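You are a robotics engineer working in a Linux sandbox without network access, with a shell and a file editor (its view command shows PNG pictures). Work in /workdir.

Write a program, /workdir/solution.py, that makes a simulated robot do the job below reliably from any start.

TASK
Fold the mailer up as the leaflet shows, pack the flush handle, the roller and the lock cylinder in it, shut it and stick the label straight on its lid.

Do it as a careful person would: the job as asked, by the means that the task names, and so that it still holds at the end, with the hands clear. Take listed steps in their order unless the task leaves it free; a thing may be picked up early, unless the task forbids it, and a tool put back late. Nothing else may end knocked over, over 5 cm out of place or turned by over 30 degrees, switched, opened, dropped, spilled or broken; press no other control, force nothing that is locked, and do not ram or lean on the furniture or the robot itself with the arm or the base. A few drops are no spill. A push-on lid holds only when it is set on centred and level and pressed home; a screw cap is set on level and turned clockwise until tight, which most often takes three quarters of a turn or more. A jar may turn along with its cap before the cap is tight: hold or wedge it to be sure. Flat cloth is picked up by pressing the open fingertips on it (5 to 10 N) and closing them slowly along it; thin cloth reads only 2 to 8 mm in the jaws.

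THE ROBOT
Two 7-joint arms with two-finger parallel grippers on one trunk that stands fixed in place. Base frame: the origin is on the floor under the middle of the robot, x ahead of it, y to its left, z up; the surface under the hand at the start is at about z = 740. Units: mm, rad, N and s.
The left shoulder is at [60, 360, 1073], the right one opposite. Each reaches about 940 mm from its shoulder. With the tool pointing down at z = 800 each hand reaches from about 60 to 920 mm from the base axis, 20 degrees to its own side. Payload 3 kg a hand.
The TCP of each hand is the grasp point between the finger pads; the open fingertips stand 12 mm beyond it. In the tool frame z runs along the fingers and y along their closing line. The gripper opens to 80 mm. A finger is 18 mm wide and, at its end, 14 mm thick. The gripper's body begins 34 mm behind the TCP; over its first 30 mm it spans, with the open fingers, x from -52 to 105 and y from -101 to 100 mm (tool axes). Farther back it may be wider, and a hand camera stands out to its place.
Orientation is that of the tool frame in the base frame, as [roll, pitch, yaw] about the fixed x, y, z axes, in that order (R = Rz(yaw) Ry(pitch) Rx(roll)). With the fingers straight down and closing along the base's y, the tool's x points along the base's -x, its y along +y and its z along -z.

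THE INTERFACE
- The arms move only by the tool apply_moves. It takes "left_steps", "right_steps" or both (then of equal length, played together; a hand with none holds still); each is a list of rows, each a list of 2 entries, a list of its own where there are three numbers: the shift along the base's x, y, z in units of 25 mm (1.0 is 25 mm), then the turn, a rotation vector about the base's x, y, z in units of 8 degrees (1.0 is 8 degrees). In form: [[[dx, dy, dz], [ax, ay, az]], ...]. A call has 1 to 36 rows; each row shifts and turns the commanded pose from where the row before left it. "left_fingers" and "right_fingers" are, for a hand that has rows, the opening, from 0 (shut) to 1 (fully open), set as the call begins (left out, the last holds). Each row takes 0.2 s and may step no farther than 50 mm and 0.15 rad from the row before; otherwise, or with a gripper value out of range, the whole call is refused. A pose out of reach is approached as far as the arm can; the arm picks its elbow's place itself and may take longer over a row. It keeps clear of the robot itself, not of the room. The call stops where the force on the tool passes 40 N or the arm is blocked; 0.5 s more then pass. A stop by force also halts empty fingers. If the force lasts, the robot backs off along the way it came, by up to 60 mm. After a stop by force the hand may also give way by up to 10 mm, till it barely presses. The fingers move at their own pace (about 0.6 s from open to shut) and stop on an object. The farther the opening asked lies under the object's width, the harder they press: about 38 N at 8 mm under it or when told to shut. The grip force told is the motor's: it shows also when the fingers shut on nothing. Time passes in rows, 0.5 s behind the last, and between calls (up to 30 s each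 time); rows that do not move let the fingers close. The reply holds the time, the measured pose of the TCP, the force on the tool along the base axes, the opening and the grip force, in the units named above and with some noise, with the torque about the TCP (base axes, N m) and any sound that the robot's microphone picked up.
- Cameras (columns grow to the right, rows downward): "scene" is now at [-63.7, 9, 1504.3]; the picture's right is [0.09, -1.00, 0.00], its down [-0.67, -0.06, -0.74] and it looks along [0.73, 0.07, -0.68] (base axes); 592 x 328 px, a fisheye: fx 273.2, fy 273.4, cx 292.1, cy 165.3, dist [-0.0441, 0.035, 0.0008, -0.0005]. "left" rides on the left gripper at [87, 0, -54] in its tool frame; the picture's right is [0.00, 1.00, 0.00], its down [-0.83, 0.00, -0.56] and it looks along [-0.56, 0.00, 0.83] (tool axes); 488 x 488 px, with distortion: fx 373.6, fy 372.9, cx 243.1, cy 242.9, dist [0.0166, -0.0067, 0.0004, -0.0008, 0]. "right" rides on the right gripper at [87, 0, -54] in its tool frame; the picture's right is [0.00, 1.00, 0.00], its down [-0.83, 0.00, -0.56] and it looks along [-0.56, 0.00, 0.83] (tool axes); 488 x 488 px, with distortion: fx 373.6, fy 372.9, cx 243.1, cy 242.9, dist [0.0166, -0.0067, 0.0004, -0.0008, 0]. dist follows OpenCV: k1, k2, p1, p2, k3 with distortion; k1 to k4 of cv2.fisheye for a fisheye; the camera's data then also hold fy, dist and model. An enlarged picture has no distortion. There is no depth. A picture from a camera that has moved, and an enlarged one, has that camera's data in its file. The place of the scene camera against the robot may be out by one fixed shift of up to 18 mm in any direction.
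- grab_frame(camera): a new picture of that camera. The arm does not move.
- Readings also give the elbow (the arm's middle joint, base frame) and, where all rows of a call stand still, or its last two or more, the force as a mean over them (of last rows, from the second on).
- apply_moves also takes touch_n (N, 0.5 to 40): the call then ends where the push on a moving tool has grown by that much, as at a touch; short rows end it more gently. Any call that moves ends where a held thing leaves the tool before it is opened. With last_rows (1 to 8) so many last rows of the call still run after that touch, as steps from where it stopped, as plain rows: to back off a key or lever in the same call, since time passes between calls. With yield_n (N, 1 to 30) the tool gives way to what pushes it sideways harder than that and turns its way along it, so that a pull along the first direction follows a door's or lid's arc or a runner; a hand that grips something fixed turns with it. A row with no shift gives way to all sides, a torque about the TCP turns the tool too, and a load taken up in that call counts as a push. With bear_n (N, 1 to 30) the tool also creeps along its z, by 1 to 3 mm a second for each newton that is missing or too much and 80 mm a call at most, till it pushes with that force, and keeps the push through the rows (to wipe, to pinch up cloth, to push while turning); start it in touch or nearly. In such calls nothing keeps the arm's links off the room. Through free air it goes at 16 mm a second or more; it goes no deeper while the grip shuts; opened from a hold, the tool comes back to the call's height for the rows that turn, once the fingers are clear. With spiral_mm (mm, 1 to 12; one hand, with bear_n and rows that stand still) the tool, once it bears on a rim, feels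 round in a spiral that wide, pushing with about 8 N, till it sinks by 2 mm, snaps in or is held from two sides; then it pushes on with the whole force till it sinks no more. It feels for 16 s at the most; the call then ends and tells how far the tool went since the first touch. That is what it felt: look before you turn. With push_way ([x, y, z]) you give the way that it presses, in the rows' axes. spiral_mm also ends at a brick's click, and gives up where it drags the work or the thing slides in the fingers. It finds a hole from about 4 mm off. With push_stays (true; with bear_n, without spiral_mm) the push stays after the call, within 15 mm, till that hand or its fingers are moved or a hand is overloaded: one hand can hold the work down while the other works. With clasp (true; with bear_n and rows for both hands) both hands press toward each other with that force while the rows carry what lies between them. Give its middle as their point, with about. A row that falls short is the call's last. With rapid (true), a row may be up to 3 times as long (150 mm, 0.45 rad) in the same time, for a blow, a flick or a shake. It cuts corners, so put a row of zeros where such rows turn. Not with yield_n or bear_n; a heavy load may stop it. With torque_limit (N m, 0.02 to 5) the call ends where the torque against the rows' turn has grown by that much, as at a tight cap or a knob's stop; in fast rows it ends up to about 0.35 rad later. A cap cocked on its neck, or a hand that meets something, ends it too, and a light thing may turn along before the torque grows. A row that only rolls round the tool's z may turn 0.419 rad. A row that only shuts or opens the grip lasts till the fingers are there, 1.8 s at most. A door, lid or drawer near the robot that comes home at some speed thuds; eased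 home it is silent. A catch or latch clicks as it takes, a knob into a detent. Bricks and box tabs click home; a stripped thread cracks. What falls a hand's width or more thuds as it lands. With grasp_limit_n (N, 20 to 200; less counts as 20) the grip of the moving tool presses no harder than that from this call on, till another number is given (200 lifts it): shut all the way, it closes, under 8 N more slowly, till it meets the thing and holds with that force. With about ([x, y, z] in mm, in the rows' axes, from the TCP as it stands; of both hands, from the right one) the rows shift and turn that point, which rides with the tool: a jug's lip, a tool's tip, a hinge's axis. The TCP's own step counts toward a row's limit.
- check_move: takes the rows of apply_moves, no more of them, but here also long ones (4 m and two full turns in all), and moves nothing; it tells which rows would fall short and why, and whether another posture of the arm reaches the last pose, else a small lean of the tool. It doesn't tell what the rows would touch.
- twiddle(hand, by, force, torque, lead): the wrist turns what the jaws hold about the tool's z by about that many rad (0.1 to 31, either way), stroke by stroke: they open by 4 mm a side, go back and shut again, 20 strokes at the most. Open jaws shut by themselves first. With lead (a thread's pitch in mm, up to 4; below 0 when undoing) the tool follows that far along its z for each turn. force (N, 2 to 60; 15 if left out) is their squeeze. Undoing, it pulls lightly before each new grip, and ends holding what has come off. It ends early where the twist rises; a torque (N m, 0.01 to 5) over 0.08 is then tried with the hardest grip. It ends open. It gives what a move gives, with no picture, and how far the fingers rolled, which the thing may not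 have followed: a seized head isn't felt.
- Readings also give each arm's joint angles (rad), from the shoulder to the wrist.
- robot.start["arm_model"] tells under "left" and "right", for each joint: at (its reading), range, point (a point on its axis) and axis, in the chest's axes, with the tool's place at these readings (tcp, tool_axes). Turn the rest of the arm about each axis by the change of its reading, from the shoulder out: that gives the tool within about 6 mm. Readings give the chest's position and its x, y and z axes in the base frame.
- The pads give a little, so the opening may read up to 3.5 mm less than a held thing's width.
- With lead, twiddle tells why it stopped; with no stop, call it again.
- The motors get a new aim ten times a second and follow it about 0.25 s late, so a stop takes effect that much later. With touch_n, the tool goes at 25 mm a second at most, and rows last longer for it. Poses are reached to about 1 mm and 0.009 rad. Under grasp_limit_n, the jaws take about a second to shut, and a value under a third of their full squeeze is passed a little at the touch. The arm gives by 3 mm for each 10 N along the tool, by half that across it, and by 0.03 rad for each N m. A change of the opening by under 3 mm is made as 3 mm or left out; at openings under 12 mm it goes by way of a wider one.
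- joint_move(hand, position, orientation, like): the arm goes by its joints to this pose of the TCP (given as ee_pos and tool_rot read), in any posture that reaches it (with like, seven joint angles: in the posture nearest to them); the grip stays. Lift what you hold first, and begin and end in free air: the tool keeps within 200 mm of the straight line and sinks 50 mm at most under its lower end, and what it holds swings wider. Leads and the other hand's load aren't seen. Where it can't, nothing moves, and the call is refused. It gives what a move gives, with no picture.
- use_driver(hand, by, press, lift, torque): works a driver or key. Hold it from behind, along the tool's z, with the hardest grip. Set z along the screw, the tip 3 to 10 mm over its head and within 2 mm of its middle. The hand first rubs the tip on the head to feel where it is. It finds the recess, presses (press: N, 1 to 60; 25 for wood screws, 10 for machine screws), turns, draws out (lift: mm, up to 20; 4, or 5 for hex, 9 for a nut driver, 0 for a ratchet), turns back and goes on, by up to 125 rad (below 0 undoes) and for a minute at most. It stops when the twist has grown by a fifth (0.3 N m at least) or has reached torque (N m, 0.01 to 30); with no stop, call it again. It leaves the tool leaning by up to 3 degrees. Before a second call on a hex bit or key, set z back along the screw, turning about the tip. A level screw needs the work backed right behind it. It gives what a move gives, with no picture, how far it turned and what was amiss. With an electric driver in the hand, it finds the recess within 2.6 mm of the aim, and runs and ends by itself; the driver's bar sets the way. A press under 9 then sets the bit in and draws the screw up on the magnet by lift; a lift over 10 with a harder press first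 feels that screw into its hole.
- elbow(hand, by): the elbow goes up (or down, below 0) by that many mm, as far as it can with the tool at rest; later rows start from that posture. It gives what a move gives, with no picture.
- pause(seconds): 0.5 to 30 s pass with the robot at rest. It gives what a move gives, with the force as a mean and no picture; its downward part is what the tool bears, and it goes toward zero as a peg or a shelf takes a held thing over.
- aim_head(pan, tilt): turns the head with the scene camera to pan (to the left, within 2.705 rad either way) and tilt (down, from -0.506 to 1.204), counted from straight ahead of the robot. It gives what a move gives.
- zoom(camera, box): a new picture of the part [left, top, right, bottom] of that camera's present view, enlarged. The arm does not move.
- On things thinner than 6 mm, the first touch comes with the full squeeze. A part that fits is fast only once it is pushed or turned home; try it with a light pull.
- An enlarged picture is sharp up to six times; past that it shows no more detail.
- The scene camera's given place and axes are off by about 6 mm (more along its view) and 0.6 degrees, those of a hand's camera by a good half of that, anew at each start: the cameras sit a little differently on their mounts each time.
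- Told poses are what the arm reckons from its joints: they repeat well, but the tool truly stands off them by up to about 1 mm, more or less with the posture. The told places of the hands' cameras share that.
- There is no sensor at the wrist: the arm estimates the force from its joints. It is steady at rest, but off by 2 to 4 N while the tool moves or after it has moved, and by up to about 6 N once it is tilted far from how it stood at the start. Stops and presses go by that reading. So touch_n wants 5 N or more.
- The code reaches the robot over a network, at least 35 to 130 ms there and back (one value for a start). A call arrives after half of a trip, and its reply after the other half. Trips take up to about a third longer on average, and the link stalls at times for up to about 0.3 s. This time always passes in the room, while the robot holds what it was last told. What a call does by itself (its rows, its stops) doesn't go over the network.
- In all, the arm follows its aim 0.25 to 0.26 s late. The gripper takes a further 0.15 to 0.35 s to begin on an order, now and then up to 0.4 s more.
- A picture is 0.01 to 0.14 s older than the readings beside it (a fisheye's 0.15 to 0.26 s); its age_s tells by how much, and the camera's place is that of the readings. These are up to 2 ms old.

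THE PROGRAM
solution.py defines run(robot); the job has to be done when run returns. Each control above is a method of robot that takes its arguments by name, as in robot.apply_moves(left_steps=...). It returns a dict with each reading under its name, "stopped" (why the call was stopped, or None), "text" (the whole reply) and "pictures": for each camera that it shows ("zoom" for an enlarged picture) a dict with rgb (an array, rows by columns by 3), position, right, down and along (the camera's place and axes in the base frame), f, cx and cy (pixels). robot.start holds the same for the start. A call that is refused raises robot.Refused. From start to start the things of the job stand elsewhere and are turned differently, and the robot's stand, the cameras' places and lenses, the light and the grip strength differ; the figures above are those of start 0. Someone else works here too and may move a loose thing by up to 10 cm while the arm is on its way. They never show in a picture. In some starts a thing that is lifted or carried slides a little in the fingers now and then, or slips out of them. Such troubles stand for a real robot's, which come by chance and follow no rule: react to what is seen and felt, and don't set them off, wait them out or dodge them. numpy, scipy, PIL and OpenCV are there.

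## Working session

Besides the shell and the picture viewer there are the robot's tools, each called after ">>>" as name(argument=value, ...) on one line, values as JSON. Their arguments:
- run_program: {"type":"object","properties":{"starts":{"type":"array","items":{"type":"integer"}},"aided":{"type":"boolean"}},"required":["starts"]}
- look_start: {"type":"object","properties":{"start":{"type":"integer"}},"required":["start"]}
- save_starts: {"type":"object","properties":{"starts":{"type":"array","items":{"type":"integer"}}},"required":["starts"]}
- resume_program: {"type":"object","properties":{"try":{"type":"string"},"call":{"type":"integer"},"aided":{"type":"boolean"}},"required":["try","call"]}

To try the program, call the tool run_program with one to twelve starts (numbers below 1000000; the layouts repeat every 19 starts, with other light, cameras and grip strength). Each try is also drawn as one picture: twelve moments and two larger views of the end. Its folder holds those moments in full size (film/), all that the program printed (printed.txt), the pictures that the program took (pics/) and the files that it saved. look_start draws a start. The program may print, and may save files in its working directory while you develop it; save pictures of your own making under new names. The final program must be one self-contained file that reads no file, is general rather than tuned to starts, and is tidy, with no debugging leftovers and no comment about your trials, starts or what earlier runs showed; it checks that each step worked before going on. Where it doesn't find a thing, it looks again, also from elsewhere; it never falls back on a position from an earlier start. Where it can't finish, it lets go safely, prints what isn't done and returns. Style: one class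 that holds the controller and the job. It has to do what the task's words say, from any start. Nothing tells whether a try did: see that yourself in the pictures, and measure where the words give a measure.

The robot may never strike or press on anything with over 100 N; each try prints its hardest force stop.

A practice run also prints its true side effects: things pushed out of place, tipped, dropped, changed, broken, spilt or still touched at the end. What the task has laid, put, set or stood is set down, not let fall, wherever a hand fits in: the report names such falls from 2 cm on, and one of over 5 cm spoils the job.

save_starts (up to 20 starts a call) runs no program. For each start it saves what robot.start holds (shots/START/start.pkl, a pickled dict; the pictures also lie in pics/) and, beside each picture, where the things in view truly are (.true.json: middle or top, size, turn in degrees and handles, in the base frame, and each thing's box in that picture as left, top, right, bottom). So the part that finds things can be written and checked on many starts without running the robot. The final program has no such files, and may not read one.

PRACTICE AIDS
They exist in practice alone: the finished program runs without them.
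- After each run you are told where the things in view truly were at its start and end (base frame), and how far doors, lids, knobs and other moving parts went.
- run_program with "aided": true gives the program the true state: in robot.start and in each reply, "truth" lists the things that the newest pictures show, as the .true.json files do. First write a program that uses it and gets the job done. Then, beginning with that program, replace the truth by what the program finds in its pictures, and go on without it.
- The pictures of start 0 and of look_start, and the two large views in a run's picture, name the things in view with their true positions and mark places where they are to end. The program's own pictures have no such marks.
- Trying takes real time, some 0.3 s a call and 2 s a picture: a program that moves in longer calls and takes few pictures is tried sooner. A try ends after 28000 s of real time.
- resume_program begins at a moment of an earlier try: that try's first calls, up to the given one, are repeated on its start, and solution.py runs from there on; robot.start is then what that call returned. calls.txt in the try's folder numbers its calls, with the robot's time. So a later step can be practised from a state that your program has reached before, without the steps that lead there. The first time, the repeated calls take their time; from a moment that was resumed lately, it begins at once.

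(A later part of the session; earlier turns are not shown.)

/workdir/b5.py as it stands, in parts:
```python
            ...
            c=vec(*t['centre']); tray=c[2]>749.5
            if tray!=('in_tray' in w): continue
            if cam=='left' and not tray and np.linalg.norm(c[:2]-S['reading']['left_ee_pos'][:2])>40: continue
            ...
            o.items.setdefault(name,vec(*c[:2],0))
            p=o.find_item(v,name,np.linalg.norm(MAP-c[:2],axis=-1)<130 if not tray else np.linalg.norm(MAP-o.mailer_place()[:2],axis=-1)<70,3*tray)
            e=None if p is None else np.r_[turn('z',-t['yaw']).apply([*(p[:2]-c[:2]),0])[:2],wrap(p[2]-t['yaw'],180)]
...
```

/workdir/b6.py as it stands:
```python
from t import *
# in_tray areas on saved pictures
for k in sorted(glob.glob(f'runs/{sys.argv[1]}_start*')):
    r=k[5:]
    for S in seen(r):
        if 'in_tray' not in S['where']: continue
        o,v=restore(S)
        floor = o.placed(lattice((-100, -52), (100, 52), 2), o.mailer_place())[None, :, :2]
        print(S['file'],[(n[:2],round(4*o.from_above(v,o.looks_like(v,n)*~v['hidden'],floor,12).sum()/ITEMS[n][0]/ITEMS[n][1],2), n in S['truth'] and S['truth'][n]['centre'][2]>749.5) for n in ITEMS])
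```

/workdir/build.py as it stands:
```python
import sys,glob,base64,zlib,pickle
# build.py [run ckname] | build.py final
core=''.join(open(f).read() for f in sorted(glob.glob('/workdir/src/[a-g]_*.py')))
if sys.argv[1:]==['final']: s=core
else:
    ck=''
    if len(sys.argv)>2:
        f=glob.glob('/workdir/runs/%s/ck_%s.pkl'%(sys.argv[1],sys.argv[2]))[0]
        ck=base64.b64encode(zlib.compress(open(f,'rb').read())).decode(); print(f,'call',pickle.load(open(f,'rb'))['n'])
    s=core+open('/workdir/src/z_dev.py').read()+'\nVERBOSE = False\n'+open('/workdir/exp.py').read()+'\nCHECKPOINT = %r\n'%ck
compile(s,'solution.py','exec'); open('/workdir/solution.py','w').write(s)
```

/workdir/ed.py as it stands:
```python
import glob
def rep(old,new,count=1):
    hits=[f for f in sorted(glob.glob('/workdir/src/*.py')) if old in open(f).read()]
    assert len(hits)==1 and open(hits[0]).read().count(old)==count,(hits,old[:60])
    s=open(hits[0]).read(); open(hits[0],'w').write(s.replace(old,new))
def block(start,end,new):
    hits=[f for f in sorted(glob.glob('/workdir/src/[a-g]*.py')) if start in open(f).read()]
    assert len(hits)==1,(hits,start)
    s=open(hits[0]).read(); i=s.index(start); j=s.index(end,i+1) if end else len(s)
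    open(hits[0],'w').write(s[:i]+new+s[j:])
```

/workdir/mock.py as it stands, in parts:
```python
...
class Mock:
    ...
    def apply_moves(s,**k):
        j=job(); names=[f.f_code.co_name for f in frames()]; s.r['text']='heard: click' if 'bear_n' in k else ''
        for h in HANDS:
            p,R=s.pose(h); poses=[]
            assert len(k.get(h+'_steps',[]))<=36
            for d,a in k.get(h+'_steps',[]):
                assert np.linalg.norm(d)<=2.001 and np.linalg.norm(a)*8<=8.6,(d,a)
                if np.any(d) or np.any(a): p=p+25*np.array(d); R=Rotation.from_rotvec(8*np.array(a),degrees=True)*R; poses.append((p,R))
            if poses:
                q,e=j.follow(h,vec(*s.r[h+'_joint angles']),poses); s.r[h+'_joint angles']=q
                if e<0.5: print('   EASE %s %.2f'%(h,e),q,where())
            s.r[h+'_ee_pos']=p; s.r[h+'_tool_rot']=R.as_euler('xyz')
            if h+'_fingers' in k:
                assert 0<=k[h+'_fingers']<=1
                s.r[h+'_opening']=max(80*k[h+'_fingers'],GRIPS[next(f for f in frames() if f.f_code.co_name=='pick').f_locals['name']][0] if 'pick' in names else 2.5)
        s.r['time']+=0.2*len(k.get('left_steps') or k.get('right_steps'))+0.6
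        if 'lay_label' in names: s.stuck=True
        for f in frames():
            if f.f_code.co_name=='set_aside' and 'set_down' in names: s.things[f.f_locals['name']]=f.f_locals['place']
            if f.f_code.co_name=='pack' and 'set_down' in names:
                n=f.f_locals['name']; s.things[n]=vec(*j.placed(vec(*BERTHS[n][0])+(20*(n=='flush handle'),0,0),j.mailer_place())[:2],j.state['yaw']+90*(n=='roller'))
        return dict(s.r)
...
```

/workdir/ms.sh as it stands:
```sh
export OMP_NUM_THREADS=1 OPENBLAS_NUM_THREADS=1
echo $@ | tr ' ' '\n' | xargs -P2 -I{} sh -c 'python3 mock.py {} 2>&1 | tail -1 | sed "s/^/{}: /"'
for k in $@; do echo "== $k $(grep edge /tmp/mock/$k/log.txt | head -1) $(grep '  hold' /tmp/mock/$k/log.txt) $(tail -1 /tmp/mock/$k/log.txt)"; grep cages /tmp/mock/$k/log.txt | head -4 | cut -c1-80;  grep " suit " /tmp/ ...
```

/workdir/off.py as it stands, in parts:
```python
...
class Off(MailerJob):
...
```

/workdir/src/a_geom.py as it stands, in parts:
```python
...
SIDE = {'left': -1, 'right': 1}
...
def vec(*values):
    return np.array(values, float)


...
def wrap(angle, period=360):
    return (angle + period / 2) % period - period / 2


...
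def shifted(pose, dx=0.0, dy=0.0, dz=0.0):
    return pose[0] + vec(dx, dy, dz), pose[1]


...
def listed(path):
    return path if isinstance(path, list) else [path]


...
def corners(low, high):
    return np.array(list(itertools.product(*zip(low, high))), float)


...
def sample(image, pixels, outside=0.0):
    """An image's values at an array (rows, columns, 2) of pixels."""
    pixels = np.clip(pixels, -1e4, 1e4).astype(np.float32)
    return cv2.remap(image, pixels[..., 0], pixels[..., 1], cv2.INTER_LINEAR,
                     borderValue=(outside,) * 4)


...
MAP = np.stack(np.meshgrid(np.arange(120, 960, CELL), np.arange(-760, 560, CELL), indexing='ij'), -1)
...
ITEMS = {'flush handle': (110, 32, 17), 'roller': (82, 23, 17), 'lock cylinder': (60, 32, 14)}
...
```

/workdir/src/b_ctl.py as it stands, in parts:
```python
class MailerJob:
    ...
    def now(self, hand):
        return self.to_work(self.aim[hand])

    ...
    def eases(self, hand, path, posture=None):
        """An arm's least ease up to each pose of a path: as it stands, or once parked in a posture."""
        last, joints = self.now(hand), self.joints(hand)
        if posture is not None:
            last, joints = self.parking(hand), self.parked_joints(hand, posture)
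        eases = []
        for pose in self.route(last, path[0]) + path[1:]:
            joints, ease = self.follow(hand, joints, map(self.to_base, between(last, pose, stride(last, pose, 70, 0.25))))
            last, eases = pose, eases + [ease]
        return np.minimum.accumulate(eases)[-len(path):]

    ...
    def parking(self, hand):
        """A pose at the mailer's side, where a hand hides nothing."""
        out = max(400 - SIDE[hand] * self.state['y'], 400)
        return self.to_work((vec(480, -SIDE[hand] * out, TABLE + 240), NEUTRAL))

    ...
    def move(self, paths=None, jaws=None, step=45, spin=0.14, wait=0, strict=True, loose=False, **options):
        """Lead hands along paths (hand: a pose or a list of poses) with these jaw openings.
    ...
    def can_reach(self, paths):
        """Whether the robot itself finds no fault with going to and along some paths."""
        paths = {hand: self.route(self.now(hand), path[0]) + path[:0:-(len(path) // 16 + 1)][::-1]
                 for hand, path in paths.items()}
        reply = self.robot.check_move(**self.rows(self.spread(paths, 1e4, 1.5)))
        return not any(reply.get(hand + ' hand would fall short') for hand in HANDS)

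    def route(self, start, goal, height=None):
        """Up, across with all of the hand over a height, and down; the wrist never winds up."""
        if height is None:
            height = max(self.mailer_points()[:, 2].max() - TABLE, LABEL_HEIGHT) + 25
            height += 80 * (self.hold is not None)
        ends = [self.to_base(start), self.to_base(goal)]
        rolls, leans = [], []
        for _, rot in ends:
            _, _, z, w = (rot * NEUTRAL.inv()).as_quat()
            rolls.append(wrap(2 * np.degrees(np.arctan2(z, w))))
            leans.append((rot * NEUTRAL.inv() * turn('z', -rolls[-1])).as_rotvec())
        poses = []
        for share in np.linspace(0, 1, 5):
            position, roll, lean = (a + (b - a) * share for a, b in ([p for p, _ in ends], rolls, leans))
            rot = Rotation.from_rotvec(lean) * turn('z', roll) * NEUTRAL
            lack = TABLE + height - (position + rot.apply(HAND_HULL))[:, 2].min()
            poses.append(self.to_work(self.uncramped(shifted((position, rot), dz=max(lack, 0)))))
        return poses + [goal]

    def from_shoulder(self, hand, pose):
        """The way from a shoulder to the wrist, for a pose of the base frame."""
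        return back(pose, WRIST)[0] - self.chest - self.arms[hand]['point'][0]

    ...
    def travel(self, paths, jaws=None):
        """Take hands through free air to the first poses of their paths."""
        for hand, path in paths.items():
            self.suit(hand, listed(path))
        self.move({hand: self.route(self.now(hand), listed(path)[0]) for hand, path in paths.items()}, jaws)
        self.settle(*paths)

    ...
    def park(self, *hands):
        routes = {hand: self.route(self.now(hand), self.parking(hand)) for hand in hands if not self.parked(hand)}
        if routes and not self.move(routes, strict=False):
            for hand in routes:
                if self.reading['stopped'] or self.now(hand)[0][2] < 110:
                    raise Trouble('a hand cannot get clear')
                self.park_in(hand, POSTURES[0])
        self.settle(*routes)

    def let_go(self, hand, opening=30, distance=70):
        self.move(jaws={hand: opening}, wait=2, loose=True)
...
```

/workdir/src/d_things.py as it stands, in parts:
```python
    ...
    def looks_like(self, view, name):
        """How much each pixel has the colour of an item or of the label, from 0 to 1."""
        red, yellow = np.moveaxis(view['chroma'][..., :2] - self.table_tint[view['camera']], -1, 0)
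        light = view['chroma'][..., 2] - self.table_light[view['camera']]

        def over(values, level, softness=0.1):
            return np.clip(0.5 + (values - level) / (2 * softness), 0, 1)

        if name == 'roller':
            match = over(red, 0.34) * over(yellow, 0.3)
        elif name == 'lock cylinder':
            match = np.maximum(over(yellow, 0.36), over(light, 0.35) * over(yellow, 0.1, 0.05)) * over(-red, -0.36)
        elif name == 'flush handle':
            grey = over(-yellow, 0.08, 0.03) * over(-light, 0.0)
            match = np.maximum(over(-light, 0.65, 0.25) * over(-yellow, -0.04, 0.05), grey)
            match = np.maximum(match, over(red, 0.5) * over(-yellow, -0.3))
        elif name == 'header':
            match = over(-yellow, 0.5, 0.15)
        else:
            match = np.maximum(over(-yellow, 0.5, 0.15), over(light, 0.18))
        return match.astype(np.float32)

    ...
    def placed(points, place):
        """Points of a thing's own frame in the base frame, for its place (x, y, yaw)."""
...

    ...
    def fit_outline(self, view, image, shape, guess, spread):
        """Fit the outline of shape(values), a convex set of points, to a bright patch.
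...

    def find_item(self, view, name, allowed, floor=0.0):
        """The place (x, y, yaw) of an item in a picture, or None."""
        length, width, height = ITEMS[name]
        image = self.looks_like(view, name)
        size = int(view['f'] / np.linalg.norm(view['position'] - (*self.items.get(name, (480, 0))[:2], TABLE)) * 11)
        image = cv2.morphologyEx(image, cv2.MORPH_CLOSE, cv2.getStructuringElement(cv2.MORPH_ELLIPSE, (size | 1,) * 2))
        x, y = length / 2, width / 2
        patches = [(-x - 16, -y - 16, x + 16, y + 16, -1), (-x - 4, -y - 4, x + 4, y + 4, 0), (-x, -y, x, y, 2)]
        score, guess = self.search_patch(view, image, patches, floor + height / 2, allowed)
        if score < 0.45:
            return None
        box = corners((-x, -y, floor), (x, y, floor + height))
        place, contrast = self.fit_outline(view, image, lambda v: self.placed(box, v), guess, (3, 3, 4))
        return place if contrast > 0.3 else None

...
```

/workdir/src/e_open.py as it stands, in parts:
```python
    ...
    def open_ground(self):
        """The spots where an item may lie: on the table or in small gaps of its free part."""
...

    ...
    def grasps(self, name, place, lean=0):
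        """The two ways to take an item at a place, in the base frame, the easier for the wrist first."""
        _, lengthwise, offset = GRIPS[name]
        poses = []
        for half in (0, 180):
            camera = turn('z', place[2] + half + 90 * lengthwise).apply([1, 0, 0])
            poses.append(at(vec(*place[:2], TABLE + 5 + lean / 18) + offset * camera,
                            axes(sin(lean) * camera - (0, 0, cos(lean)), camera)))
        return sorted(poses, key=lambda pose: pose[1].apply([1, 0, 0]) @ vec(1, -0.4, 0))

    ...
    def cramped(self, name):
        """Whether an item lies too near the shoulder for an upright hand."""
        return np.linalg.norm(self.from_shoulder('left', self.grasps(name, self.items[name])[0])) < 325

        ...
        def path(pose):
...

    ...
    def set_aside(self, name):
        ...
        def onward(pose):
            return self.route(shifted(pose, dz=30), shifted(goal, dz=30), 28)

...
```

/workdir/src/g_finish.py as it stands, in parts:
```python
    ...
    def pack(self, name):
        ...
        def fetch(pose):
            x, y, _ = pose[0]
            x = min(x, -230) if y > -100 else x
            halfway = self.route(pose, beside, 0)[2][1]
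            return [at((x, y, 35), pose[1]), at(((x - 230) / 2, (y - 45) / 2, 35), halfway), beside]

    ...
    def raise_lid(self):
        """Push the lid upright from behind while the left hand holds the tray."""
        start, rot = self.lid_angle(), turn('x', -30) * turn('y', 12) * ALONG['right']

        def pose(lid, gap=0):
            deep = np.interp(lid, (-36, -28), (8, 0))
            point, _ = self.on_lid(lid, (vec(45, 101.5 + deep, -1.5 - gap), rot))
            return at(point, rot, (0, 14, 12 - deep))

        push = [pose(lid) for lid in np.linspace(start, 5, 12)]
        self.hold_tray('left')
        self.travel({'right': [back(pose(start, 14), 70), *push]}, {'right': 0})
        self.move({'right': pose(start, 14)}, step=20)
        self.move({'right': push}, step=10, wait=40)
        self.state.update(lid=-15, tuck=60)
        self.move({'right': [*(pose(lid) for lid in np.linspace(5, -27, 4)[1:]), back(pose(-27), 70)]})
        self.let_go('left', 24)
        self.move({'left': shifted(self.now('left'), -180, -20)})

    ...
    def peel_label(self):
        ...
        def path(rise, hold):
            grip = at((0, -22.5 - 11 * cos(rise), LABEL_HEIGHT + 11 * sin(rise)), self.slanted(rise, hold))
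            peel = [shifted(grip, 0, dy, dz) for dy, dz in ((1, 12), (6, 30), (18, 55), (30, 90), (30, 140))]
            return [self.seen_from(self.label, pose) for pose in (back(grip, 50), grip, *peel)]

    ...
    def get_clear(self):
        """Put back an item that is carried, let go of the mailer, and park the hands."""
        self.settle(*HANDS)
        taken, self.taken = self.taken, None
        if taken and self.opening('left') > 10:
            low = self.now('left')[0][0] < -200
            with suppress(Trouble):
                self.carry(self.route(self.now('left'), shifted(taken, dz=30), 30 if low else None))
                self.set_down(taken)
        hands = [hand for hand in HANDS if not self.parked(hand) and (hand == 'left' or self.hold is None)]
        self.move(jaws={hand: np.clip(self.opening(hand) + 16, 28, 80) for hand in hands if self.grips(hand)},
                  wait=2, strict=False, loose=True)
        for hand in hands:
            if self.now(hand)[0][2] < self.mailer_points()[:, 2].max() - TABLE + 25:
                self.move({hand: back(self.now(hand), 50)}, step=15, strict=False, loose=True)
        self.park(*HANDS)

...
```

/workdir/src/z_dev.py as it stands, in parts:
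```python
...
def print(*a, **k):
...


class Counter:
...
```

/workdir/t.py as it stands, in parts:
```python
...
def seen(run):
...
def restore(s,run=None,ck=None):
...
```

```bash
cd /workdir; python3 - <<'E'
from ed import *
rep("over(-yellow, -0.04, 0.05), grey)","over(-yellow, -0.13, 0.05), grey)")
rep("match = np.maximum(over(yellow, 0.36), over(light, 0.35) * over(yellow, 0.1, 0.05)) * over(-red, -0.36)",
"""glare = over(view['chroma'][..., 2], np.log(232), 0.04) * over(light, 0.15)
            match = np.maximum(over(yellow, 0.36) * over(-red, -0.36), glare)""")
E
python3 b6.py 090 | cut -c1-140 | sed 's/np.float32//g'; python3 b5.py 090 2>&1 | head -14; python3 build.py; sh ms.sh 0 1 2 3 4 5
```

```text
runs/090_start4/pics/506_left.png [('fl', (2.91), True), ('ro', (0.09), False), ('lo', (0.11), False)]
runs/090_start4/pics/514_left.png [('fl', (2.91), True), ('ro', (0.09), False), ('lo', (0.1), False)]
runs/090_start4/pics/553_left.png [('fl', (2.49), True), ('ro', (0.07), False), ('lo', (0.07), False)]
runs/090_start4/pics/589_left.png [('fl', (2.53), True), ('ro', (0.08), False), ('lo', (0.07), False)]
runs/090_start8/pics/497_left.png [('fl', (2.03), True), ('ro', (0.05), False), ('lo', (0.09), False)]
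runs/090_start8/pics/504_left.png [('fl', (2.12), True), ('ro', (0.06), False), ('lo', (0.11), False)]
runs/090_start8/pics/540_left.png [('fl', (2.2), True), ('ro', (0.05), False), ('lo', (0.09), False)]
runs/090_start8/pics/577_left.png [('fl', (2.2), True), ('ro', (0.05), False), ('lo', (0.09), False)]
('flush handle', 'left', np.False_) 31 none 0 rms [1.84 0.91 0.32] max [3.25 2.35 0.5 ]
('flush handle', 'left', np.True_) 2 none 0 rms [0.64 3.38 0.55] max [0.75 4.19 0.66]
('flush handle', 'scene', np.False_) 12 none 0 rms [1.59 2.15 0.5 ] max [2.63 3.71 0.91]
('lock cylinder', 'left', np.False_) 35 none 0 rms [1.01 4.31 2.69] max [ 2.46  6.14 11.01]
('lock cylinder', 'scene', np.False_) 12 none 0 rms [1.79 3.52 1.43] max [3.06 5.64 3.57]
('roller', 'left', np.False_) 29 none 0 rms [1.78 4.12 0.38] max [4.16 5.36 1.17]
('roller', 'scene', np.False_) 12 none 0 rms [3.82 3.32 0.94] max [6.12 7.89 2.03]
('runs/090_start0/pics/026_zoom.png', 'roller', array([-2.91,  7.89, -2.03]))
('runs/090_start0/pics/052_left.png', 'lock cylinder', array([ 2.07,  0.69, 10.97]))
('runs/090_start0/pics/059_left.png', 'lock cylinder', array([ 2.16,  0.44, 11.01]))
('runs/090_start3/pics/031_zoom.png', 'roller', array([-6.12, -0.29, -0.75]))
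('runs/090_start9/pics/077_left.png', 'lock cylinder', array([-0.11,  6.14, -0.05]))
('flush handle', 'left', np.False_) [ 1.  1.  1.  1.  1. -0.  0.  1. -0.  1.  1.  0. -1. -0.  0.  0.  0. -0. -0. -1.  2.  1.  0. -1. -1.  0.  1.  1. -2. -2. -0.]
('flush handle', 'left', np.True_) [ 4. -2.]
1: Not done: packing the flush handle, packing the roller, packing the lock cylinder, raising the lid, shutting t
== 0   edge 224.0 start [ 425.7  -70.9 -112. ] stage [418.  40. -90.] work [418. -20. -90.] 14   hold (45, -1) end @531 t=1003
  cages 14 [(13, {'left': ((-1, 1), 0), 'right': ((1, -1), 180)}), (12, {'left':
  [59] suit right -0.42 True [ 292. -207.  812.] suit < <genexpr> < slide_blank < make_room
  [62] suit right -0.42 True [ 292. -207.  812.] suit < slide_blank
  [113] suit left 0.20 True [478. 214. 810.] suit < rock_forward
  [115] suit right 0.35 True [ 477. -137.  810.] suit < rock_forward
  [166] suit left 0.44 True [311. -90. 813.] suit < pinch
  [187] suit left 0.34 True [357. 131. 819.] suit < pinch
  [230] suit right 0.32 True [ 351. -165.  830.] suit < pinch
  [380] suit left 0.17 True [567. 275. 857.] suit < pick < pack
  [502] suit right -0.01 True [ 296. -443.  856.] suit < peel_label < put_label_on
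  [503] suit right -0.01 True [ 296. -443.  856.] suit < peel_label < put_label_on
  [509] suit right -0.17 True [406. -46. 917.] suit < lay_label < lay_label
== 1   edge 232.0 start [395.9 -66.2 -52. ] stage [386.  30. -90.] work [426.  30. -90.] 9  end @493 t=882
  cages 9 [(6, {'left': ((-1, 1), 270), 'right': ((1, -1), 270)}), (8, {'left': 
  cages 3 [(2, {'left': ((-1, 1), 0), 'right': ((1, -1), 90)}), (2, {'left': ((-
  [97] suit left 0.44 True [386. 292. 764.] suit < raise_flap
  [114] suit left 0.43 True [386. 291. 765.] suit < raise_flap
  [134] suit left 0.23 True [446. 204. 810.] suit < rock_forward
  [136] suit right 0.23 True [ 446. -147.  810.] suit < rock_forward
  [229] suit left 0.32 True [360. 172. 830.] suit < pinch
  [393] suit left 0.08 True [575. 290. 857.] suit < pick < pack
  [396] suit left 0.11 True [545. 386. 857.] suit < pick < pack
  [401] suit left 0.08 True [501. 388. 857.] suit < pick < pack
  [406] suit left -0.06 True [460. 388. 857.] suit < pick < pack
  [411] suit left 0.13 True [419. 388. 857.] suit < pick < pack
  [414] suit left 0.14 True [376. 388. 857.] suit < pick < pack
  [444] suit left -0.07 True [460. 388. 857.] suit < pick < pack
  [449] suit left 0.13 True [418. 388. 857.] suit < pick < pack
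  [452] suit left 0.14 True [378. 388. 857.] suit < pick < pack
  [457] suit left -0.34 True [378. 388. 857.] suit < pick < pack
  [462] suit left 0.15 True [388. 387. 857.] suit < pick < pack
  [465] suit left -0.29 True [348. 388. 857.] suit < pick < pack
== 2   edge 360.0 start [ 442.2 -182.   -80. ] stage [474. -30. -90.] work [474. -30. -90.] 9   hold (0, 1) end @521 t=977
  cages 9 [(8, {'left': ((-1, -1), 0), 'right': ((1, 1), 0)}), (6, {'left': ((-1
  [129] suit left 0.19 True [534. 143. 810.] suit < rock_forward
  [131] suit right 0.19 True [ 534. -208.  810.] suit < rock_forward
== 3   edge 284.0 start [476.4 -71.9 133. ] stage [468. -10. 290.] work [468. -10. -90.] 40   hold (45, -1) end @551 t=1020
  cages 40 [(13, {'left': ((1, -1), 0), 'right': ((-1, 1), 90)}), (12, {'left': 
  cages 27 [(12, {'left': ((-1, -1), 0), 'right': ((1, 1), 90)}), (9, {'left': (
  cages 15 [(6, {'left': ((-1, 1), 0), 'right': ((1, -1), 180)}), (3, {'left': (
  cages 9 [(8, {'left': ((-1, -1), 180), 'right': ((1, 1), 0)}), (6, {'left': ((
  [89] suit right 0.13 True [ 283. -159.  812.] suit < <genexpr> < slide_blank < make_room
  [92] suit right 0.13 True [ 283. -159.  812.] suit < slide_blank
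  [160] suit left 0.37 True [464. 174. 810.] suit < rock_forward
  [162] suit right 0.17 True [ 584. -156.  810.] suit < rock_forward
== 4   edge 220.0 start [ 329.9 -131.1  -94. ] stage [374. -40. -90.] work [414.   0. -90.] 7   hold (0, -1) end @558 t=1070
  cages 7 [(6, {'left': ((-1, -1), 270), 'right': ((1, 1), 90)}), (3, {'left': (
  [90] suit right 0.37 True [ 373. -302.  765.] suit < raise_flap
  [129] suit left 0.36 True [434. 134. 810.] suit < rock_forward
  [131] suit right 0.18 True [ 433. -217.  810.] suit < rock_forward
  [203] suit left 0.28 True [354. 149. 819.] suit < pinch
  [224] suit left 0.35 True [347. 141. 830.] suit < pinch
  [246] suit right 0.35 True [ 346. -147.  830.] suit < pinch
  [398] suit left 0.10 True [623. 235. 857.] suit < pick < pack
  [463] suit left 0.44 True [500. 269. 857.] suit < pick < pack
== 5   edge 232.0 start [ 345.  -52. -109.] stage [426.  30. -90.] work [426.   0. -90.] 12   hold (0, -1) end @538 t=1020
  cages 12 [(11, {'left': ((-1, -1), 0), 'right': ((1, 1), 90)}), (9, {'left': (
  [73] suit right 0.42 True [ 363. -239.  812.] suit < <genexpr> < slide_blank < make_room
  [76] suit right 0.42 True [ 363. -239.  812.] suit < slide_blank
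  [128] suit left 0.19 True [485. 204. 810.] suit < rock_forward
  [130] suit right 0.19 True [ 485. -147.  810.] suit < rock_forward
  [202] suit left 0.33 True [365. 150. 819.] suit < pinch
  [397] suit left 0.11 True [593. 270. 857.] suit < pick < pack
  [443] suit left 0.35 True [392. 376. 857.] suit < pick < pack
```

```bash
cd /workdir; python3 - <<'E'
from ed import *
rep("over(-yellow, -0.13, 0.05), grey)","over(-yellow - 0.1 * light, 0.04, 0.05), grey)")
rep("""        box = corners((-x, -y, floor), (x, y, floor + height))
        place, contrast = self.fit_outline(view, image, lambda v: self.placed(box, v), guess, (3, 3, 4))""",
"""        cut = 4 if name == 'lock cylinder' else 0
        body = np.concatenate([corners((-x, cut - y, 0), (x, y - cut, height)), corners((-x, -y, cut), (x, y, height - cut))])
        place, contrast = self.fit_outline(view, image, lambda v: self.placed(body, v), guess, (3, 3, 4))""")
rep("def find_item(self, view, name, allowed, floor=0.0):","def find_item(self, view, name, allowed):")
rep("patches, floor + height / 2, allowed)","patches, height / 2, allowed)")
s=open('b5.py').read().replace(",3*tray)",")").replace("if tray!=('in_tray' in w): continue","if tray or 'in_tray' in w: continue"); open('b5.py','w').write(s)
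s=open('mock.py').read().replace("if f.f_code.co_name=='pack' and 'set_down' in names:","if f.f_code.co_name=='pack' and 'set_down' in names and 'set_aside' not in names:"); open('mock.py','w').write(s)
E
python3 b6.py 090 | cut -c1-140 | sed 's/np.float32//g' | head -5; python3 b5.py 090 2>&1 | head -11; grep -h "EASE" /tmp/mock/0/log.txt /tmp/mock/4/log.txt | sed 's/:[0-9]*//g' | cut -c1-130
```

```text
runs/090_start4/pics/506_left.png [('fl', (1.27), True), ('ro', (0.09), False), ('lo', (0.11), False)]
runs/090_start4/pics/514_left.png [('fl', (1.26), True), ('ro', (0.09), False), ('lo', (0.1), False)]
runs/090_start4/pics/553_left.png [('fl', (1.22), True), ('ro', (0.07), False), ('lo', (0.07), False)]
runs/090_start4/pics/589_left.png [('fl', (1.24), True), ('ro', (0.08), False), ('lo', (0.07), False)]
runs/090_start8/pics/497_left.png [('fl', (1.15), True), ('ro', (0.05), False), ('lo', (0.09), False)]
('flush handle', 'left', np.False_) 31 none 0 rms [2.1  0.92 0.32] max [3.41 2.39 0.53]
('flush handle', 'scene', np.False_) 12 none 0 rms [1.59 2.15 0.59] max [2.65 3.8  1.02]
('lock cylinder', 'left', np.False_) 35 none 0 rms [0.95 2.49 1.45] max [2.21 3.55 6.77]
('lock cylinder', 'scene', np.False_) 12 none 0 rms [1.72 2.   0.44] max [3.07 3.71 1.09]
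('roller', 'left', np.False_) 29 none 0 rms [1.78 4.12 0.38] max [4.16 5.36 1.17]
('roller', 'scene', np.False_) 12 none 0 rms [3.82 3.32 0.94] max [6.12 7.89 2.03]
('runs/090_start0/pics/026_zoom.png', 'roller', array([-2.91,  7.89, -2.03]))
('runs/090_start0/pics/061_left.png', 'lock cylinder', array([-0.28, -0.66, -6.77]))
('runs/090_start3/pics/031_zoom.png', 'roller', array([-6.12, -0.29, -0.75]))
('flush handle', 'left', np.False_) [ 1.  1.  1.  1.  1. -0.  0.  1. -0.  1.  1.  0. -1. -0.  0.  0.  0. -0. -0. -1.  2.  1.  0. -1. -1.  0.  1.  1. -2. -2. -0.]
('lock cylinder', 'left', np.False_) [ 1.  1. -1.  2.  2.  2.  2.  3.  3.  4.  3.  3.  3.  2.  3.  4.  3.  3.  3.  2.  3.  3.  3.  2.  2.  2. -2. -2. -1.  2.  2.  2.  3.  4.  2.]
   EASE right -0.42 [ 0.7 -0.1 -0.1  3.1 -0.   0.1 -2.1] travel < approach < slide_blank < make_room
   EASE right -0.27 [ 0.6  0.2  0.1  3.   0.1 -0.1 -2.2] slide_blank < make_room
   EASE right 0.10 [ 0.6  0.3  0.   3.   0.1 -0.1 -2.2] slide_blank < make_room
   EASE right 0.29 [ 0.6  0.3  0.   3.   0.1 -0.2 -2.2] slide_blank < make_room
   EASE right 0.37 [ 0.7  0.4  0.   2.8 -0.   0.  -2.4] slide_blank < make_room
   EASE right -20.91 [ 0.6 -0.3 -0.7  2.6 -0.3  0.8 -6.2] park < slide_blank < make_room
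   EASE left 0.20 [-1.3  1.   1.7  2.8 -1.7  1.1  1.6] rock_forward
   EASE right 0.36 [ 2.6  0.3 -1.8  2.9  0.7  0.1  0.1] rock_forward
   EASE left 0.22 [-1.1  1.   1.4  2.8 -2.2  1.1  1.9] rock_forward
   EASE right 0.35 [ 1.5  0.4 -0.8  2.9  0.2 -0.5  0.6] rock_forward
   EASE right 0.39 [ 0.6  0.7 -0.3  2.   0.4  1.4  0. ] rock_forward
   EASE left 0.35 [-0.   1.   1.2  2.3 -1.8  1.3  0.8] travel < approach < pinch < overbend
   EASE left 0.37 [-1.2  1.2  1.3  2.7 -1.7  0.9 -0. ] travel < approach < pinch < overbend
   EASE left 0.35 [-1.9  1.   1.8  2.5 -1.   1.2  0.6] park < review
   EASE right 0.37 [ 0.4  0.   0.2  2.9 -0.3  0.2 -0.7] travel < approach < pinch < overbend
   EASE right 0.31 [ 0.5  0.2 -0.1  2.8 -0.8  0.  -0.3] pinch < overbend < fold_front_ear
   EASE right 0.33 [-0.   0.4  0.5  2.6 -1.   0.3 -2.5] overbend < fold_front_ear
   EASE right 0.47 [-0.1  0.1  0.6  2.7 -0.5  0.2 -2. ] let_go < overbend < fold_front_ear
   EASE right 0.44 [-0.8 -0.3  0.7  2.6  0.2  0.8 -0.3] park < review
   EASE right 0.44 [-1.6  1.7  1.1  2.6 -1.7  0.8  1. ] roll_side < fold_right_side
   EASE right -0.11 [-1.4  1.7  1.2  2.6 -1.8  0.9  1.2] roll_side < fold_right_side
   EASE right -0.09 [-1.4  1.7  1.1  2.6 -1.8  0.9  1.2] roll_side < fold_right_side
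   EASE right 0.18 [-1.   1.5  1.4  2.5 -1.7  1.4  1.5] roll_side < fold_right_side
   EASE left 0.43 [-1.1  0.8  1.2  2.8 -1.8  0.7  0.2] carry < pack
   EASE left 0.16 [-0.6  0.9  1.2  2.4 -1.5  0.9  0.2] carry < pack
   EASE left -0.30 [-1.4  1.3  1.6  2.9 -1.5  1.4 -0.1] raise_lid
   EASE left -0.19 [-1.8  1.2  1.8  2.5 -1.2  1.5  0.7] park < review
   EASE right 0.17 [ 1.8  0.1 -2.7  3.   1.3  1.1 -0.7] travel < peel_label < put_label_on
   EASE right 0.21 [ 1.9 -0.1 -2.6  3.   1.5  1.  -0.8] peel_label < put_label_on
   EASE right -0.02 [ 2.   0.6 -2.7  3.   1.4  1.4 -0.2] peel_label < put_label_on
   EASE right 0.09 [ 2.2  0.6 -1.2  2.8  2.9  0.9 -0.2] lay_label < lay_label < put_label_on
   EASE left 0.45 [ 1.7  0.3 -1.6  2.8  1.   1.   0.2] let_go < set_aside < clear_way < make_room
   EASE right 0.47 [ 0.3  0.1 -0.1  2.9  0.   0.2 -1.4] travel < approach < slide_blank < make_room
   EASE right 0.43 [ 0.2  0.3  0.   2.9  0.2  0.  -1.5] slide_blank < make_room
   EASE left 0.32 [ 2.1  0.2 -1.1  2.9  0.8  0.3 -1.4] slide_blank < make_room
   EASE left -0.16 [ 2.1  0.4 -2.2  2.6  0.4  0.8 -0.4] park < slide_blank < make_room
   EASE left 0.45 [ 1.3  0.4 -0.6  2.7  1.2  0.2 -0.5] travel < approach < raise_flap
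   EASE right 0.40 [ 0.2  0.3  0.   2.9  0.3 -0.  -0. ] travel < approach < raise_flap
   EASE right 0.49 [ 0.2  0.3  0.1  2.9  0.3 -0.1 -0. ] raise_flap
   EASE right 0.38 [ 0.4  0.2 -0.1  2.9  0.3  0.   0. ] raise_flap
   EASE right 0.38 [ 0.2  0.3  0.1  2.9  0.3 -0.1 -0.1] raise_flap
   EASE right 0.36 [ 0.6  0.1 -0.2  2.9  0.2  0.1  0.2] raise_flap
   EASE right 0.40 [ 0.6  0.3 -0.   2.8  0.3  0.   0.2] raise_flap
   EASE right 0.40 [ 0.7  0.1 -0.2  2.9  0.2  0.1  0.2] raise_flap
   EASE right 0.38 [ 0.6 -0.1 -0.4  2.9 -0.2  0.3  0.4] raise_flap
   EASE left 0.26 [ 1.8  0.1 -1.2  2.9  0.5  0.3  0.1] let_go < raise_flap
   EASE left 0.45 [ 1.3  0.4 -0.6  2.7  1.2  0.2 -0.5] travel < approach < raise_flap
   EASE right 0.44 [ 0.6  0.3 -0.   2.8  0.4  0.   0.1] raise_flap
   EASE right 0.50 [ 0.6  0.3 -0.1  2.8  0.4  0.   0.2] raise_flap
   EASE left 0.18 [ 2.5  0.1 -1.9  2.8  0.4  0.4  0.3] raise_flap
   EASE right 0.43 [ 0.9 -0.  -0.4  2.9 -0.1  0.3  0.5] let_go < raise_flap
   EASE left 0.38 [ 2.3  0.3 -2.4  2.6  0.3  0.8 -0.3] park < review
   EASE left 0.39 [ 2.6  0.3 -1.9  2.9  0.6  0.1  0.2] rock_forward
   EASE right 0.18 [-1.3  1.   1.7  2.8 -1.7  1.1  1.6] rock_forward
   EASE left 0.37 [ 1.5  0.5 -0.8  2.9  0.2 -0.5  0.6] rock_forward
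   EASE right 0.19 [-1.1  1.   1.4  2.8 -2.2  1.1  1.9] rock_forward
   EASE left 0.39 [ 0.6  0.7 -0.3  2.   0.4  1.4  0. ] rock_forward
   EASE left 0.30 [-1.2  1.1  1.3  2.8 -1.7  0.8 -0.1] travel < approach < pinch < overbend
   EASE left 0.37 [-1.2  1.1  1.3  2.8 -1.7  0.7 -0.1] let_go < overbend < crank_front_wall
   EASE left 0.31 [-1.9  0.9  1.9  2.5 -0.9  1.2  0.6] park < review
   EASE left 0.39 [ 0.4  0.   0.2  2.9 -0.4  0.2 -0.6] travel < approach < pinch < overbend
   EASE left 0.35 [ 0.5  0.3 -0.   2.8 -0.9  0.  -0.2] pinch < overbend < fold_front_ear
   EASE left 0.36 [ 0.   0.4  0.6  2.6 -1.1  0.3 -2.4] overbend < fold_front_ear
   EASE left 0.47 [-0.7 -0.3  0.6  2.6  0.2  0.8 -0.3] park < review
   EASE right 0.39 [ 0.4  0.   0.2  2.9 -0.3  0.2 -0.6] travel < approach < pinch < overbend
   EASE right 0.34 [ 0.5  0.3 -0.1  2.8 -0.8  0.  -0.3] pinch < overbend < fold_front_ear
   EASE right 0.36 [ 0.   0.4  0.6  2.6 -1.   0.3 -2.4] overbend < fold_front_ear
   EASE right 0.47 [-0.7 -0.3  0.6  2.6  0.3  0.8 -0.3] park < review
   EASE right -0.05 [-1.3  1.7  1.2  2.6 -1.8  0.9  1.3] roll_side < fold_right_side
   EASE right -0.02 [-1.4  1.7  1.1  2.6 -1.8  0.9  1.2] roll_side < fold_right_side
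   EASE right 0.24 [-0.9  1.5  1.4  2.5 -1.7  1.4  1.6] roll_side < fold_right_side
   EASE left 0.43 [ 1.   0.6 -0.8  2.1  0.7  0.7 -0.7] travel < pick < pack
   EASE left 0.18 [ 0.2  0.3  0.5  2.9  1.  -0.3 -1.9] carry < pack
   EASE left 0.11 [ 1.9  0.5 -0.9  2.5  0.9  0.3 -1.4] carry < pack
   EASE left 0.09 [ 2.1  0.4 -2.1  2.6  0.5  0.9 -0.5] park < suit < suit < travel
   EASE left -3.82 [-1.3  1.   1.3  2.7 -1.6  1.  -4.1] carry < pack
   EASE left -10.21 [-1.3  1.   1.3  2.8 -1.6  1.  -4.9] carry < pack
   EASE left -10.17 [-0.3  1.1  1.3  2.1 -1.3  1.1 -4.6] carry < pack
   EASE left -8.11 [-0.3  1.2  1.2  2.1 -1.4  1.1 -4.6] set_down < pack
   EASE left -8.09 [-0.3  1.2  1.2  2.1 -1.4  1.1 -4.6] pack
   EASE left -8.07 [-0.4  1.1  1.4  2.2 -1.3  1.2 -4.6] pack
   EASE left -15.70 [-1.8  1.3  1.8  2.5 -1.2  1.5 -5.5] park < suit < suit < travel
   EASE left -0.65 [-1.5  0.9  1.7  2.9 -1.3  0.9 -0.2] raise_lid
   EASE left -0.38 [-1.9  0.8  1.9  2.5 -0.9  1.1  0.5] park < review
```

```bash
cd /workdir; python3 - <<'E'
from ed import *
rep("def route(self, start, goal, height=None):","def route(self, hand, start, goal, height=None):")
rep("rolls.append(wrap(2 * np.degrees(np.arctan2(z, w))))","rolls.append(middle + wrap(2 * np.degrees(np.arctan2(z, w)) - middle))")
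rep("        rolls, leans = [], []\n","        rolls, leans, middle = [], [], 70 * SIDE[hand]\n")
rep("self.route(last, path[0])","self.route(hand, last, path[0])")
rep("self.route(self.now(hand), path[0])","self.route(hand, self.now(hand), path[0])")
rep("self.route(self.now(hand), listed(path)[0])","self.route(hand, self.now(hand), listed(path)[0])")
rep("self.route(self.now(hand), self.parking(hand))","self.route(hand, self.now(hand), self.parking(hand))")
rep("self.route(shifted(pose, dz=30), shifted(goal","self.route('left', shifted(pose, dz=30), shifted(goal")
rep("self.route(pose, beside, 0)","self.route('left', pose, beside, 0)")
rep("self.route(self.now('left'), shifted(taken","self.route('left', self.now('left'), shifted(taken")
rep("@ vec(1, -0.4, 0))","@ vec(1, -1, 0))")
rep("""        self.let_go('left', 24)
        self.move({'left': shifted(self.now('left'), -180, -20)})""","""        self.let_go('left', 24, 32)
        self.move({'left': shifted(self.now('left'), -50, -25)})""")
rep("((1, 12), (6, 30), (18, 55), (30, 90), (30, 140))","((1, 12), (6, 30), (18, 55), (32, 90))")
rep("""        return np.linalg.norm(self.from_shoulder('left', self.grasps(name, self.items[name])[0])) < 325""",
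"""        return all(np.linalg.norm(self.from_shoulder('left', pose)) < 325 for pose in self.grasps(name, self.items[name]))""")
E
grep -n "route(" src/*.py | cut -c1-150; python3 build.py; sh ms.sh 0 1 4 9 12 13 | cut -c1-150
```

```text
src/b_ctl.py:110:        for pose in self.route(hand, last, path[0]) + path[1:]:
src/b_ctl.py:202:        paths = {hand: self.route(hand, self.now(hand), path[0]) + path[:0:-(len(path) // 16 + 1)][::-1]
src/b_ctl.py:207:    def route(self, hand, start, goal, height=None):
src/b_ctl.py:254:        self.move({hand: self.route(hand, self.now(hand), listed(path)[0]) for hand, path in paths.items()}, jaws)
src/b_ctl.py:261:        routes = {hand: self.route(hand, self.now(hand), self.parking(hand)) for hand in hands if not self.parked(hand)}
src/e_open.py:303:            return self.route('left', shifted(pose, dz=30), shifted(goal, dz=30), 28)
src/g_finish.py:68:            halfway = self.route('left', pose, beside, 0)[2][1]
src/g_finish.py:265:                self.carry(self.route('left', self.now('left'), shifted(taken, dz=30), 30 if low else None))
1: Not done: packing the flush handle, packing the roller, packing the lock cylinder, raising the lid, shutting t
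9: Not done: packing the flush handle, packing the roller, packing the lock cylinder, raising the lid, shutting t
== 0   edge 224.0 start [ 425.7  -70.9 -112. ] stage [418.  40. -90.] work [418. -20. -90.] 14   hold (45, -1) end @532 t=1004
  cages 14 [(13, {'left': ((-1, -1), 0), 'right': ((1, 1), 270)}), (12, {'left':
  [115] suit left 0.20 True [478. 214. 810.] suit < rock_forward
  [117] suit right 0.35 True [ 477. -137.  810.] suit < rock_forward
  [168] suit left 0.44 True [311. -90. 813.] suit < pinch
  [189] suit left 0.34 True [357. 131. 819.] suit < pinch
  [232] suit right 0.32 True [ 351. -165.  830.] suit < pinch
  [382] suit left 0.17 True [567. 275. 857.] suit < pick < pack
  [503] suit right -0.08 True [ 289. -442.  849.] suit < peel_label < put_label_on
  [504] suit right -0.08 True [ 289. -442.  849.] suit < peel_label < put_label_on
  [510] suit right -0.14 True [406. -46. 917.] suit < lay_label < lay_label
== 1   edge 232.0 start [395.9 -66.2 -52. ] stage [386.  30. -90.] work [426.  30. -90.] 9  end @542 t=1023
  cages 9 [(6, {'left': ((-1, 1), 90), 'right': ((1, -1), 270)}), (8, {'left': (
  cages 3 [(2, {'left': ((-1, 1), 0), 'right': ((1, -1), 180)}), (2, {'left': ((
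  [119] suit left 0.44 True [386. 292. 764.] suit < raise_flap
  [136] suit left 0.43 True [386. 291. 765.] suit < raise_flap
  [156] suit left 0.23 True [446. 204. 810.] suit < rock_forward
  [158] suit right 0.23 True [ 446. -147.  810.] suit < rock_forward
  [251] suit left 0.32 True [360. 172. 830.] suit < pinch
  [415] suit left 0.08 True [575. 291. 857.] suit < pick < pack
  [418] suit left 0.06 True [546. 386. 857.] suit < pick < pack
  [423] suit left 0.08 True [501. 388. 857.] suit < pick < pack
  [428] suit left -0.06 True [459. 388. 857.] suit < pick < pack
  [433] suit left 0.13 True [421. 388. 857.] suit < pick < pack
  [436] suit left 0.15 True [381. 388. 857.] suit < pick < pack
  [444] suit left -0.33 True [380. 388. 857.] suit < pick < pack
  [449] suit left 0.15 True [380. 387. 857.] suit < pick < pack
  [454] suit left -0.33 True [379. 388. 857.] suit < pick < pack
  [459] suit left 0.15 True [388. 387. 857.] suit < pick < pack
  [462] suit left -0.29 True [348. 388. 857.] suit < pick < pack
  [467] suit left -1.04 True [347. 388. 857.] suit < pick < pack
  [475] suit left -0.08 True [356. 387. 857.] suit < pick < pack
  [480] suit left -0.83 True [355. 388. 857.] suit < pick < pack
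  [485] suit left 0.12 True [364. 387. 857.] suit < pick < pack
  [490] suit left -0.68 True [361. 388. 857.] suit < pick < pack
  [495] suit left -0.01 True [359. 387. 857.] suit < pick < pack
  [500] suit left -0.77 True [357. 388. 857.] suit < pick < pack
  [508] suit left -0.01 True [359. 387. 857.] suit < pick < pack
  [513] suit left -0.71 True [359. 388. 857.] suit < pick < pack
  [518] suit left 0.14 True [369. 387. 857.] suit < pick < pack
  [523] suit left -0.30 True [328. 388. 857.] suit < pick < pack
  [528] suit left -1.84 True [288. 388. 857.] suit < pick < pack
  [536] suit left -512.46 True [ 727. -480.  857.] suit < pick < pack
== 4   edge 220.0 start [ 329.9 -131.1  -94. ] stage [374. -40. -90.] work [414.   0. -90.] 7   hold (0, -1) end @557 t=1061
  cages 7 [(6, {'left': ((-1, -1), 180), 'right': ((1, 1), 90)}), (3, {'left': (
  [91] suit right 0.37 True [ 373. -302.  765.] suit < raise_flap
  [130] suit left 0.36 True [434. 134. 810.] suit < rock_forward
  [132] suit right 0.18 True [ 433. -217.  810.] suit < rock_forward
  [204] suit left 0.28 True [354. 149. 819.] suit < pinch
  [225] suit left 0.35 True [347. 141. 830.] suit < pinch
  [247] suit right 0.35 True [ 346. -147.  830.] suit < pinch
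  [399] suit left 0.10 True [623. 235. 857.] suit < pick < pack
  [438] suit left -0.12 True [281. 225. 857.] suit < pick < pack
  [462] suit left 0.43 True [500. 271. 857.] suit < pick < pack
== 9   edge 228.0 start [ 395.  -151.1  -76.9] stage [ 412. -110. -100.] work [412. -50. -90.] 8  end @548 t=1148
  cages 8 [(7, {'left': ((-1, -1), 270), 'right': ((1, 1), 0)}), (6, {'left': ((
  [92] suit right 0.36 True [ 367. -368.  765.] suit < raise_flap
  [131] suit left 0.33 True [501.  52. 810.] suit < rock_forward
  [133] suit right 0.33 True [ 441. -294.  810.] suit < rock_forward
  [185] suit left 0.43 True [ 306. -100.  813.] suit < pinch
  [248] suit right 0.27 True [ 347. -196.  830.] suit < pinch
  [404] suit left -452.09 True [ 444. -633.  857.] suit < pick < pack
  [410] suit left -452.09 True [ 444. -633.  857.] suit < pick < pack
  [416] suit left -452.09 True [ 444. -633.  857.] suit < pick < pack
  [422] suit left -452.09 True [ 444. -633.  857.] suit < pick < pack
  [428] suit left -452.09 True [ 444. -633.  857.] suit < pick < pack
  [436] suit left -889.58 True [ 444. -633.  857.] suit < pick < pack
  [442] suit left -889.58 True [ 444. -633.  857.] suit < pick < pack
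  [448] suit left -889.58 True [ 444. -633.  857.] suit < pick < pack
  [454] suit left -889.58 True [ 444. -633.  857.] suit < pick < pack
  [460] suit left -889.58 True [ 444. -633.  857.] suit < pick < pack
  [466] suit left -889.58 True [ 444. -633.  857.] suit < pick < pack
  [474] suit left -719.30 True [ 444. -633.  857.] suit < pick < pack
  [480] suit left -719.30 True [ 444. -633.  857.] suit < pick < pack
  [486] suit left -719.30 True [ 444. -633.  857.] suit < pick < pack
  [492] suit left -719.30 True [ 444. -633.  857.] suit < pick < pack
  [498] suit left -719.30 True [ 444. -633.  857.] suit < pick < pack
  [504] suit left -719.30 True [ 444. -633.  857.] suit < pick < pack
  [512] suit left -589.76 True [ 479. -651.  857.] suit < pick < pack
  [518] suit left -589.76 True [ 479. -651.  857.] suit < pick < pack
  [524] suit left -589.76 True [ 479. -651.  857.] suit < pick < pack
  [530] suit left -589.76 True [ 479. -651.  857.] suit < pick < pack
  [536] suit left -589.76 True [ 479. -651.  857.] suit < pick < pack
  [542] suit left -589.76 True [ 479. -651.  857.] suit < pick < pack
== 12   edge 244.0 start [455.4  38.1 170. ] stage [428.  30. 260.] work [428.   0. -90.] 21   hold (25, -1) end @552 t=1030
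  cages 21 [(3, {'left': ((1, -1), 270), 'right': ((-1, 1), 90)})]
  cages 18 [(17, {'left': ((-1, -1), 0), 'right': ((1, 1), 180)}), (15, {'left':
  [73] suit left 0.41 True [301. 144. 812.] suit < <genexpr> < slide_blank < make_room
  [76] suit left 0.41 True [301. 144. 812.] suit < slide_blank
  [145] suit left 0.19 True [518. 192. 810.] suit < rock_forward
  [147] suit right 0.18 True [ 457. -154.  810.] suit < rock_forward
  [198] suit left 0.43 True [322. -70. 813.] suit < pinch
  [218] suit left 0.38 True [369. 151. 819.] suit < pinch
  [411] suit left 0.18 True [567. 320. 857.] suit < pick < pack
  [521] suit right 0.35 True [ 371. -409.  872.] suit < peel_label < put_label_on
  [522] suit right 0.35 True [ 371. -409.  872.] suit < peel_label < put_label_on
== 13   edge 292.0 start [ 434.    32.2 -126. ] stage [466.  30. -90.] work [466. -30. -90.] 9   hold (45, -1) end @510 t=966
  cages 9 [(8, {'left': ((-1, -1), 0), 'right': ((1, 1), 90)}), (6, {'left': ((-
  [98] suit left 0.19 True [526. 205. 810.] suit < rock_forward
  [100] suit right 0.28 True [ 526. -146.  810.] suit < rock_forward
```

```bash
cd /workdir; grep -v "EASE\|posture" /tmp/mock/1/log.txt | grep -n "aside\|locate\|Trouble" | head -14 | cut -c1-150; cat > b8.py <<'E'
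from t import *
import collections
res=collections.defaultdict(list); L={}
sp,fo=Off.search_patch,Off.fit_outline
def a(s,*k): r=sp(s,*k); L['s']=r[0]; L['c']=0; return r
def b(s,*k): r=fo(s,*k); L['c']=r[1]; return r
Off.search_patch,Off.fit_outline=a,b
for k in sorted(glob.glob(f'runs/{sys.argv[1]}_start*')):
    r=k[5:]; ck=sorted(glob.glob(k+'/ck_*.pkl'))[-1].split('ck_')[1][:-4]; cnt=collections.Counter()
    for S in seen(r):
        w=S['where']; cam=S['view']['camera']
        if not(('locate' in w and cam=='left') or 'table_picture' in w) or S['label'] is None: continue
        o,v=restore(S,r,ck)
        for name in ITEMS:
            t=S['truth'].get(name)
            if not t: continue
            c=vec(*t['centre'])
            if c[2]>749.5 or cam=='left' and np.linalg.norm(c[:2]-S['reading']['left_ee_pos'][:2])>40: continue
            key=(name,cam); cnt[key]+=1
            if cnt[key]>(3 if cam=='left' else 1): continue
            o.items.setdefault(name,vec(*c[:2],0)); d=np.linalg.norm(MAP-c[:2],axis=-1)
            o.find_item(v,name,d<130); e=[L['s'],L['c']]
            o.find_item(v,name,(d>70)&o.open_ground().astype(bool)); res[key].append(e+[L['s'],L['c']])
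for k,v in sorted(res.items()): v=np.array(v); print(k,len(v),'true min',np.sort(v[:,:2],0)[:3].T.ravel(),'false max',np.sort(v[:,2:],0)[-3:].T.ravel())
E
python3 b8.py 090
```

```text
6:  [25] aside lock cylinder [356.2 151.6  78.6] [512. 300.  90.] 0
7:  [62] aside flush handle [277.4 242.   56.3] [592. 300.  30.] 35
79:Trouble in packing the flush handle: the flush handle could not be taken
92:Trouble in packing the flush handle: the flush handle could not be taken
108:Trouble in packing the flush handle: the flush handle could not be taken
125:Trouble in packing the flush handle: the flush handle could not be taken
('flush handle', 'left') 27 true min [0.74 0.83 0.84 0.52 0.59 0.59] false max [0.41 0.52 0.62 0.   0.1  0.22]
('flush handle', 'scene') 12 true min [0.8  0.81 0.84 0.77 0.78 0.78] false max [0.64 0.64 0.65 0.36 0.44 0.47]
('lock cylinder', 'left') 33 true min [0.73 0.74 0.74 0.44 0.45 0.45] false max [0.29 0.3  0.31 0.   0.   0.  ]
('lock cylinder', 'scene') 12 true min [0.64 0.65 0.73 0.56 0.6  0.65] false max [0.63 0.79 0.8  0.45 0.47 0.51]
('roller', 'left') 28 true min [0.75 0.76 0.76 0.65 0.69 0.69] false max [0.3  0.31 0.32 0.   0.   0.  ]
('roller', 'scene') 12 true min [0.68 0.74 0.76 0.52 0.52 0.53] false max [0.27 0.27 0.27 0.   0.   0.  ]
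```

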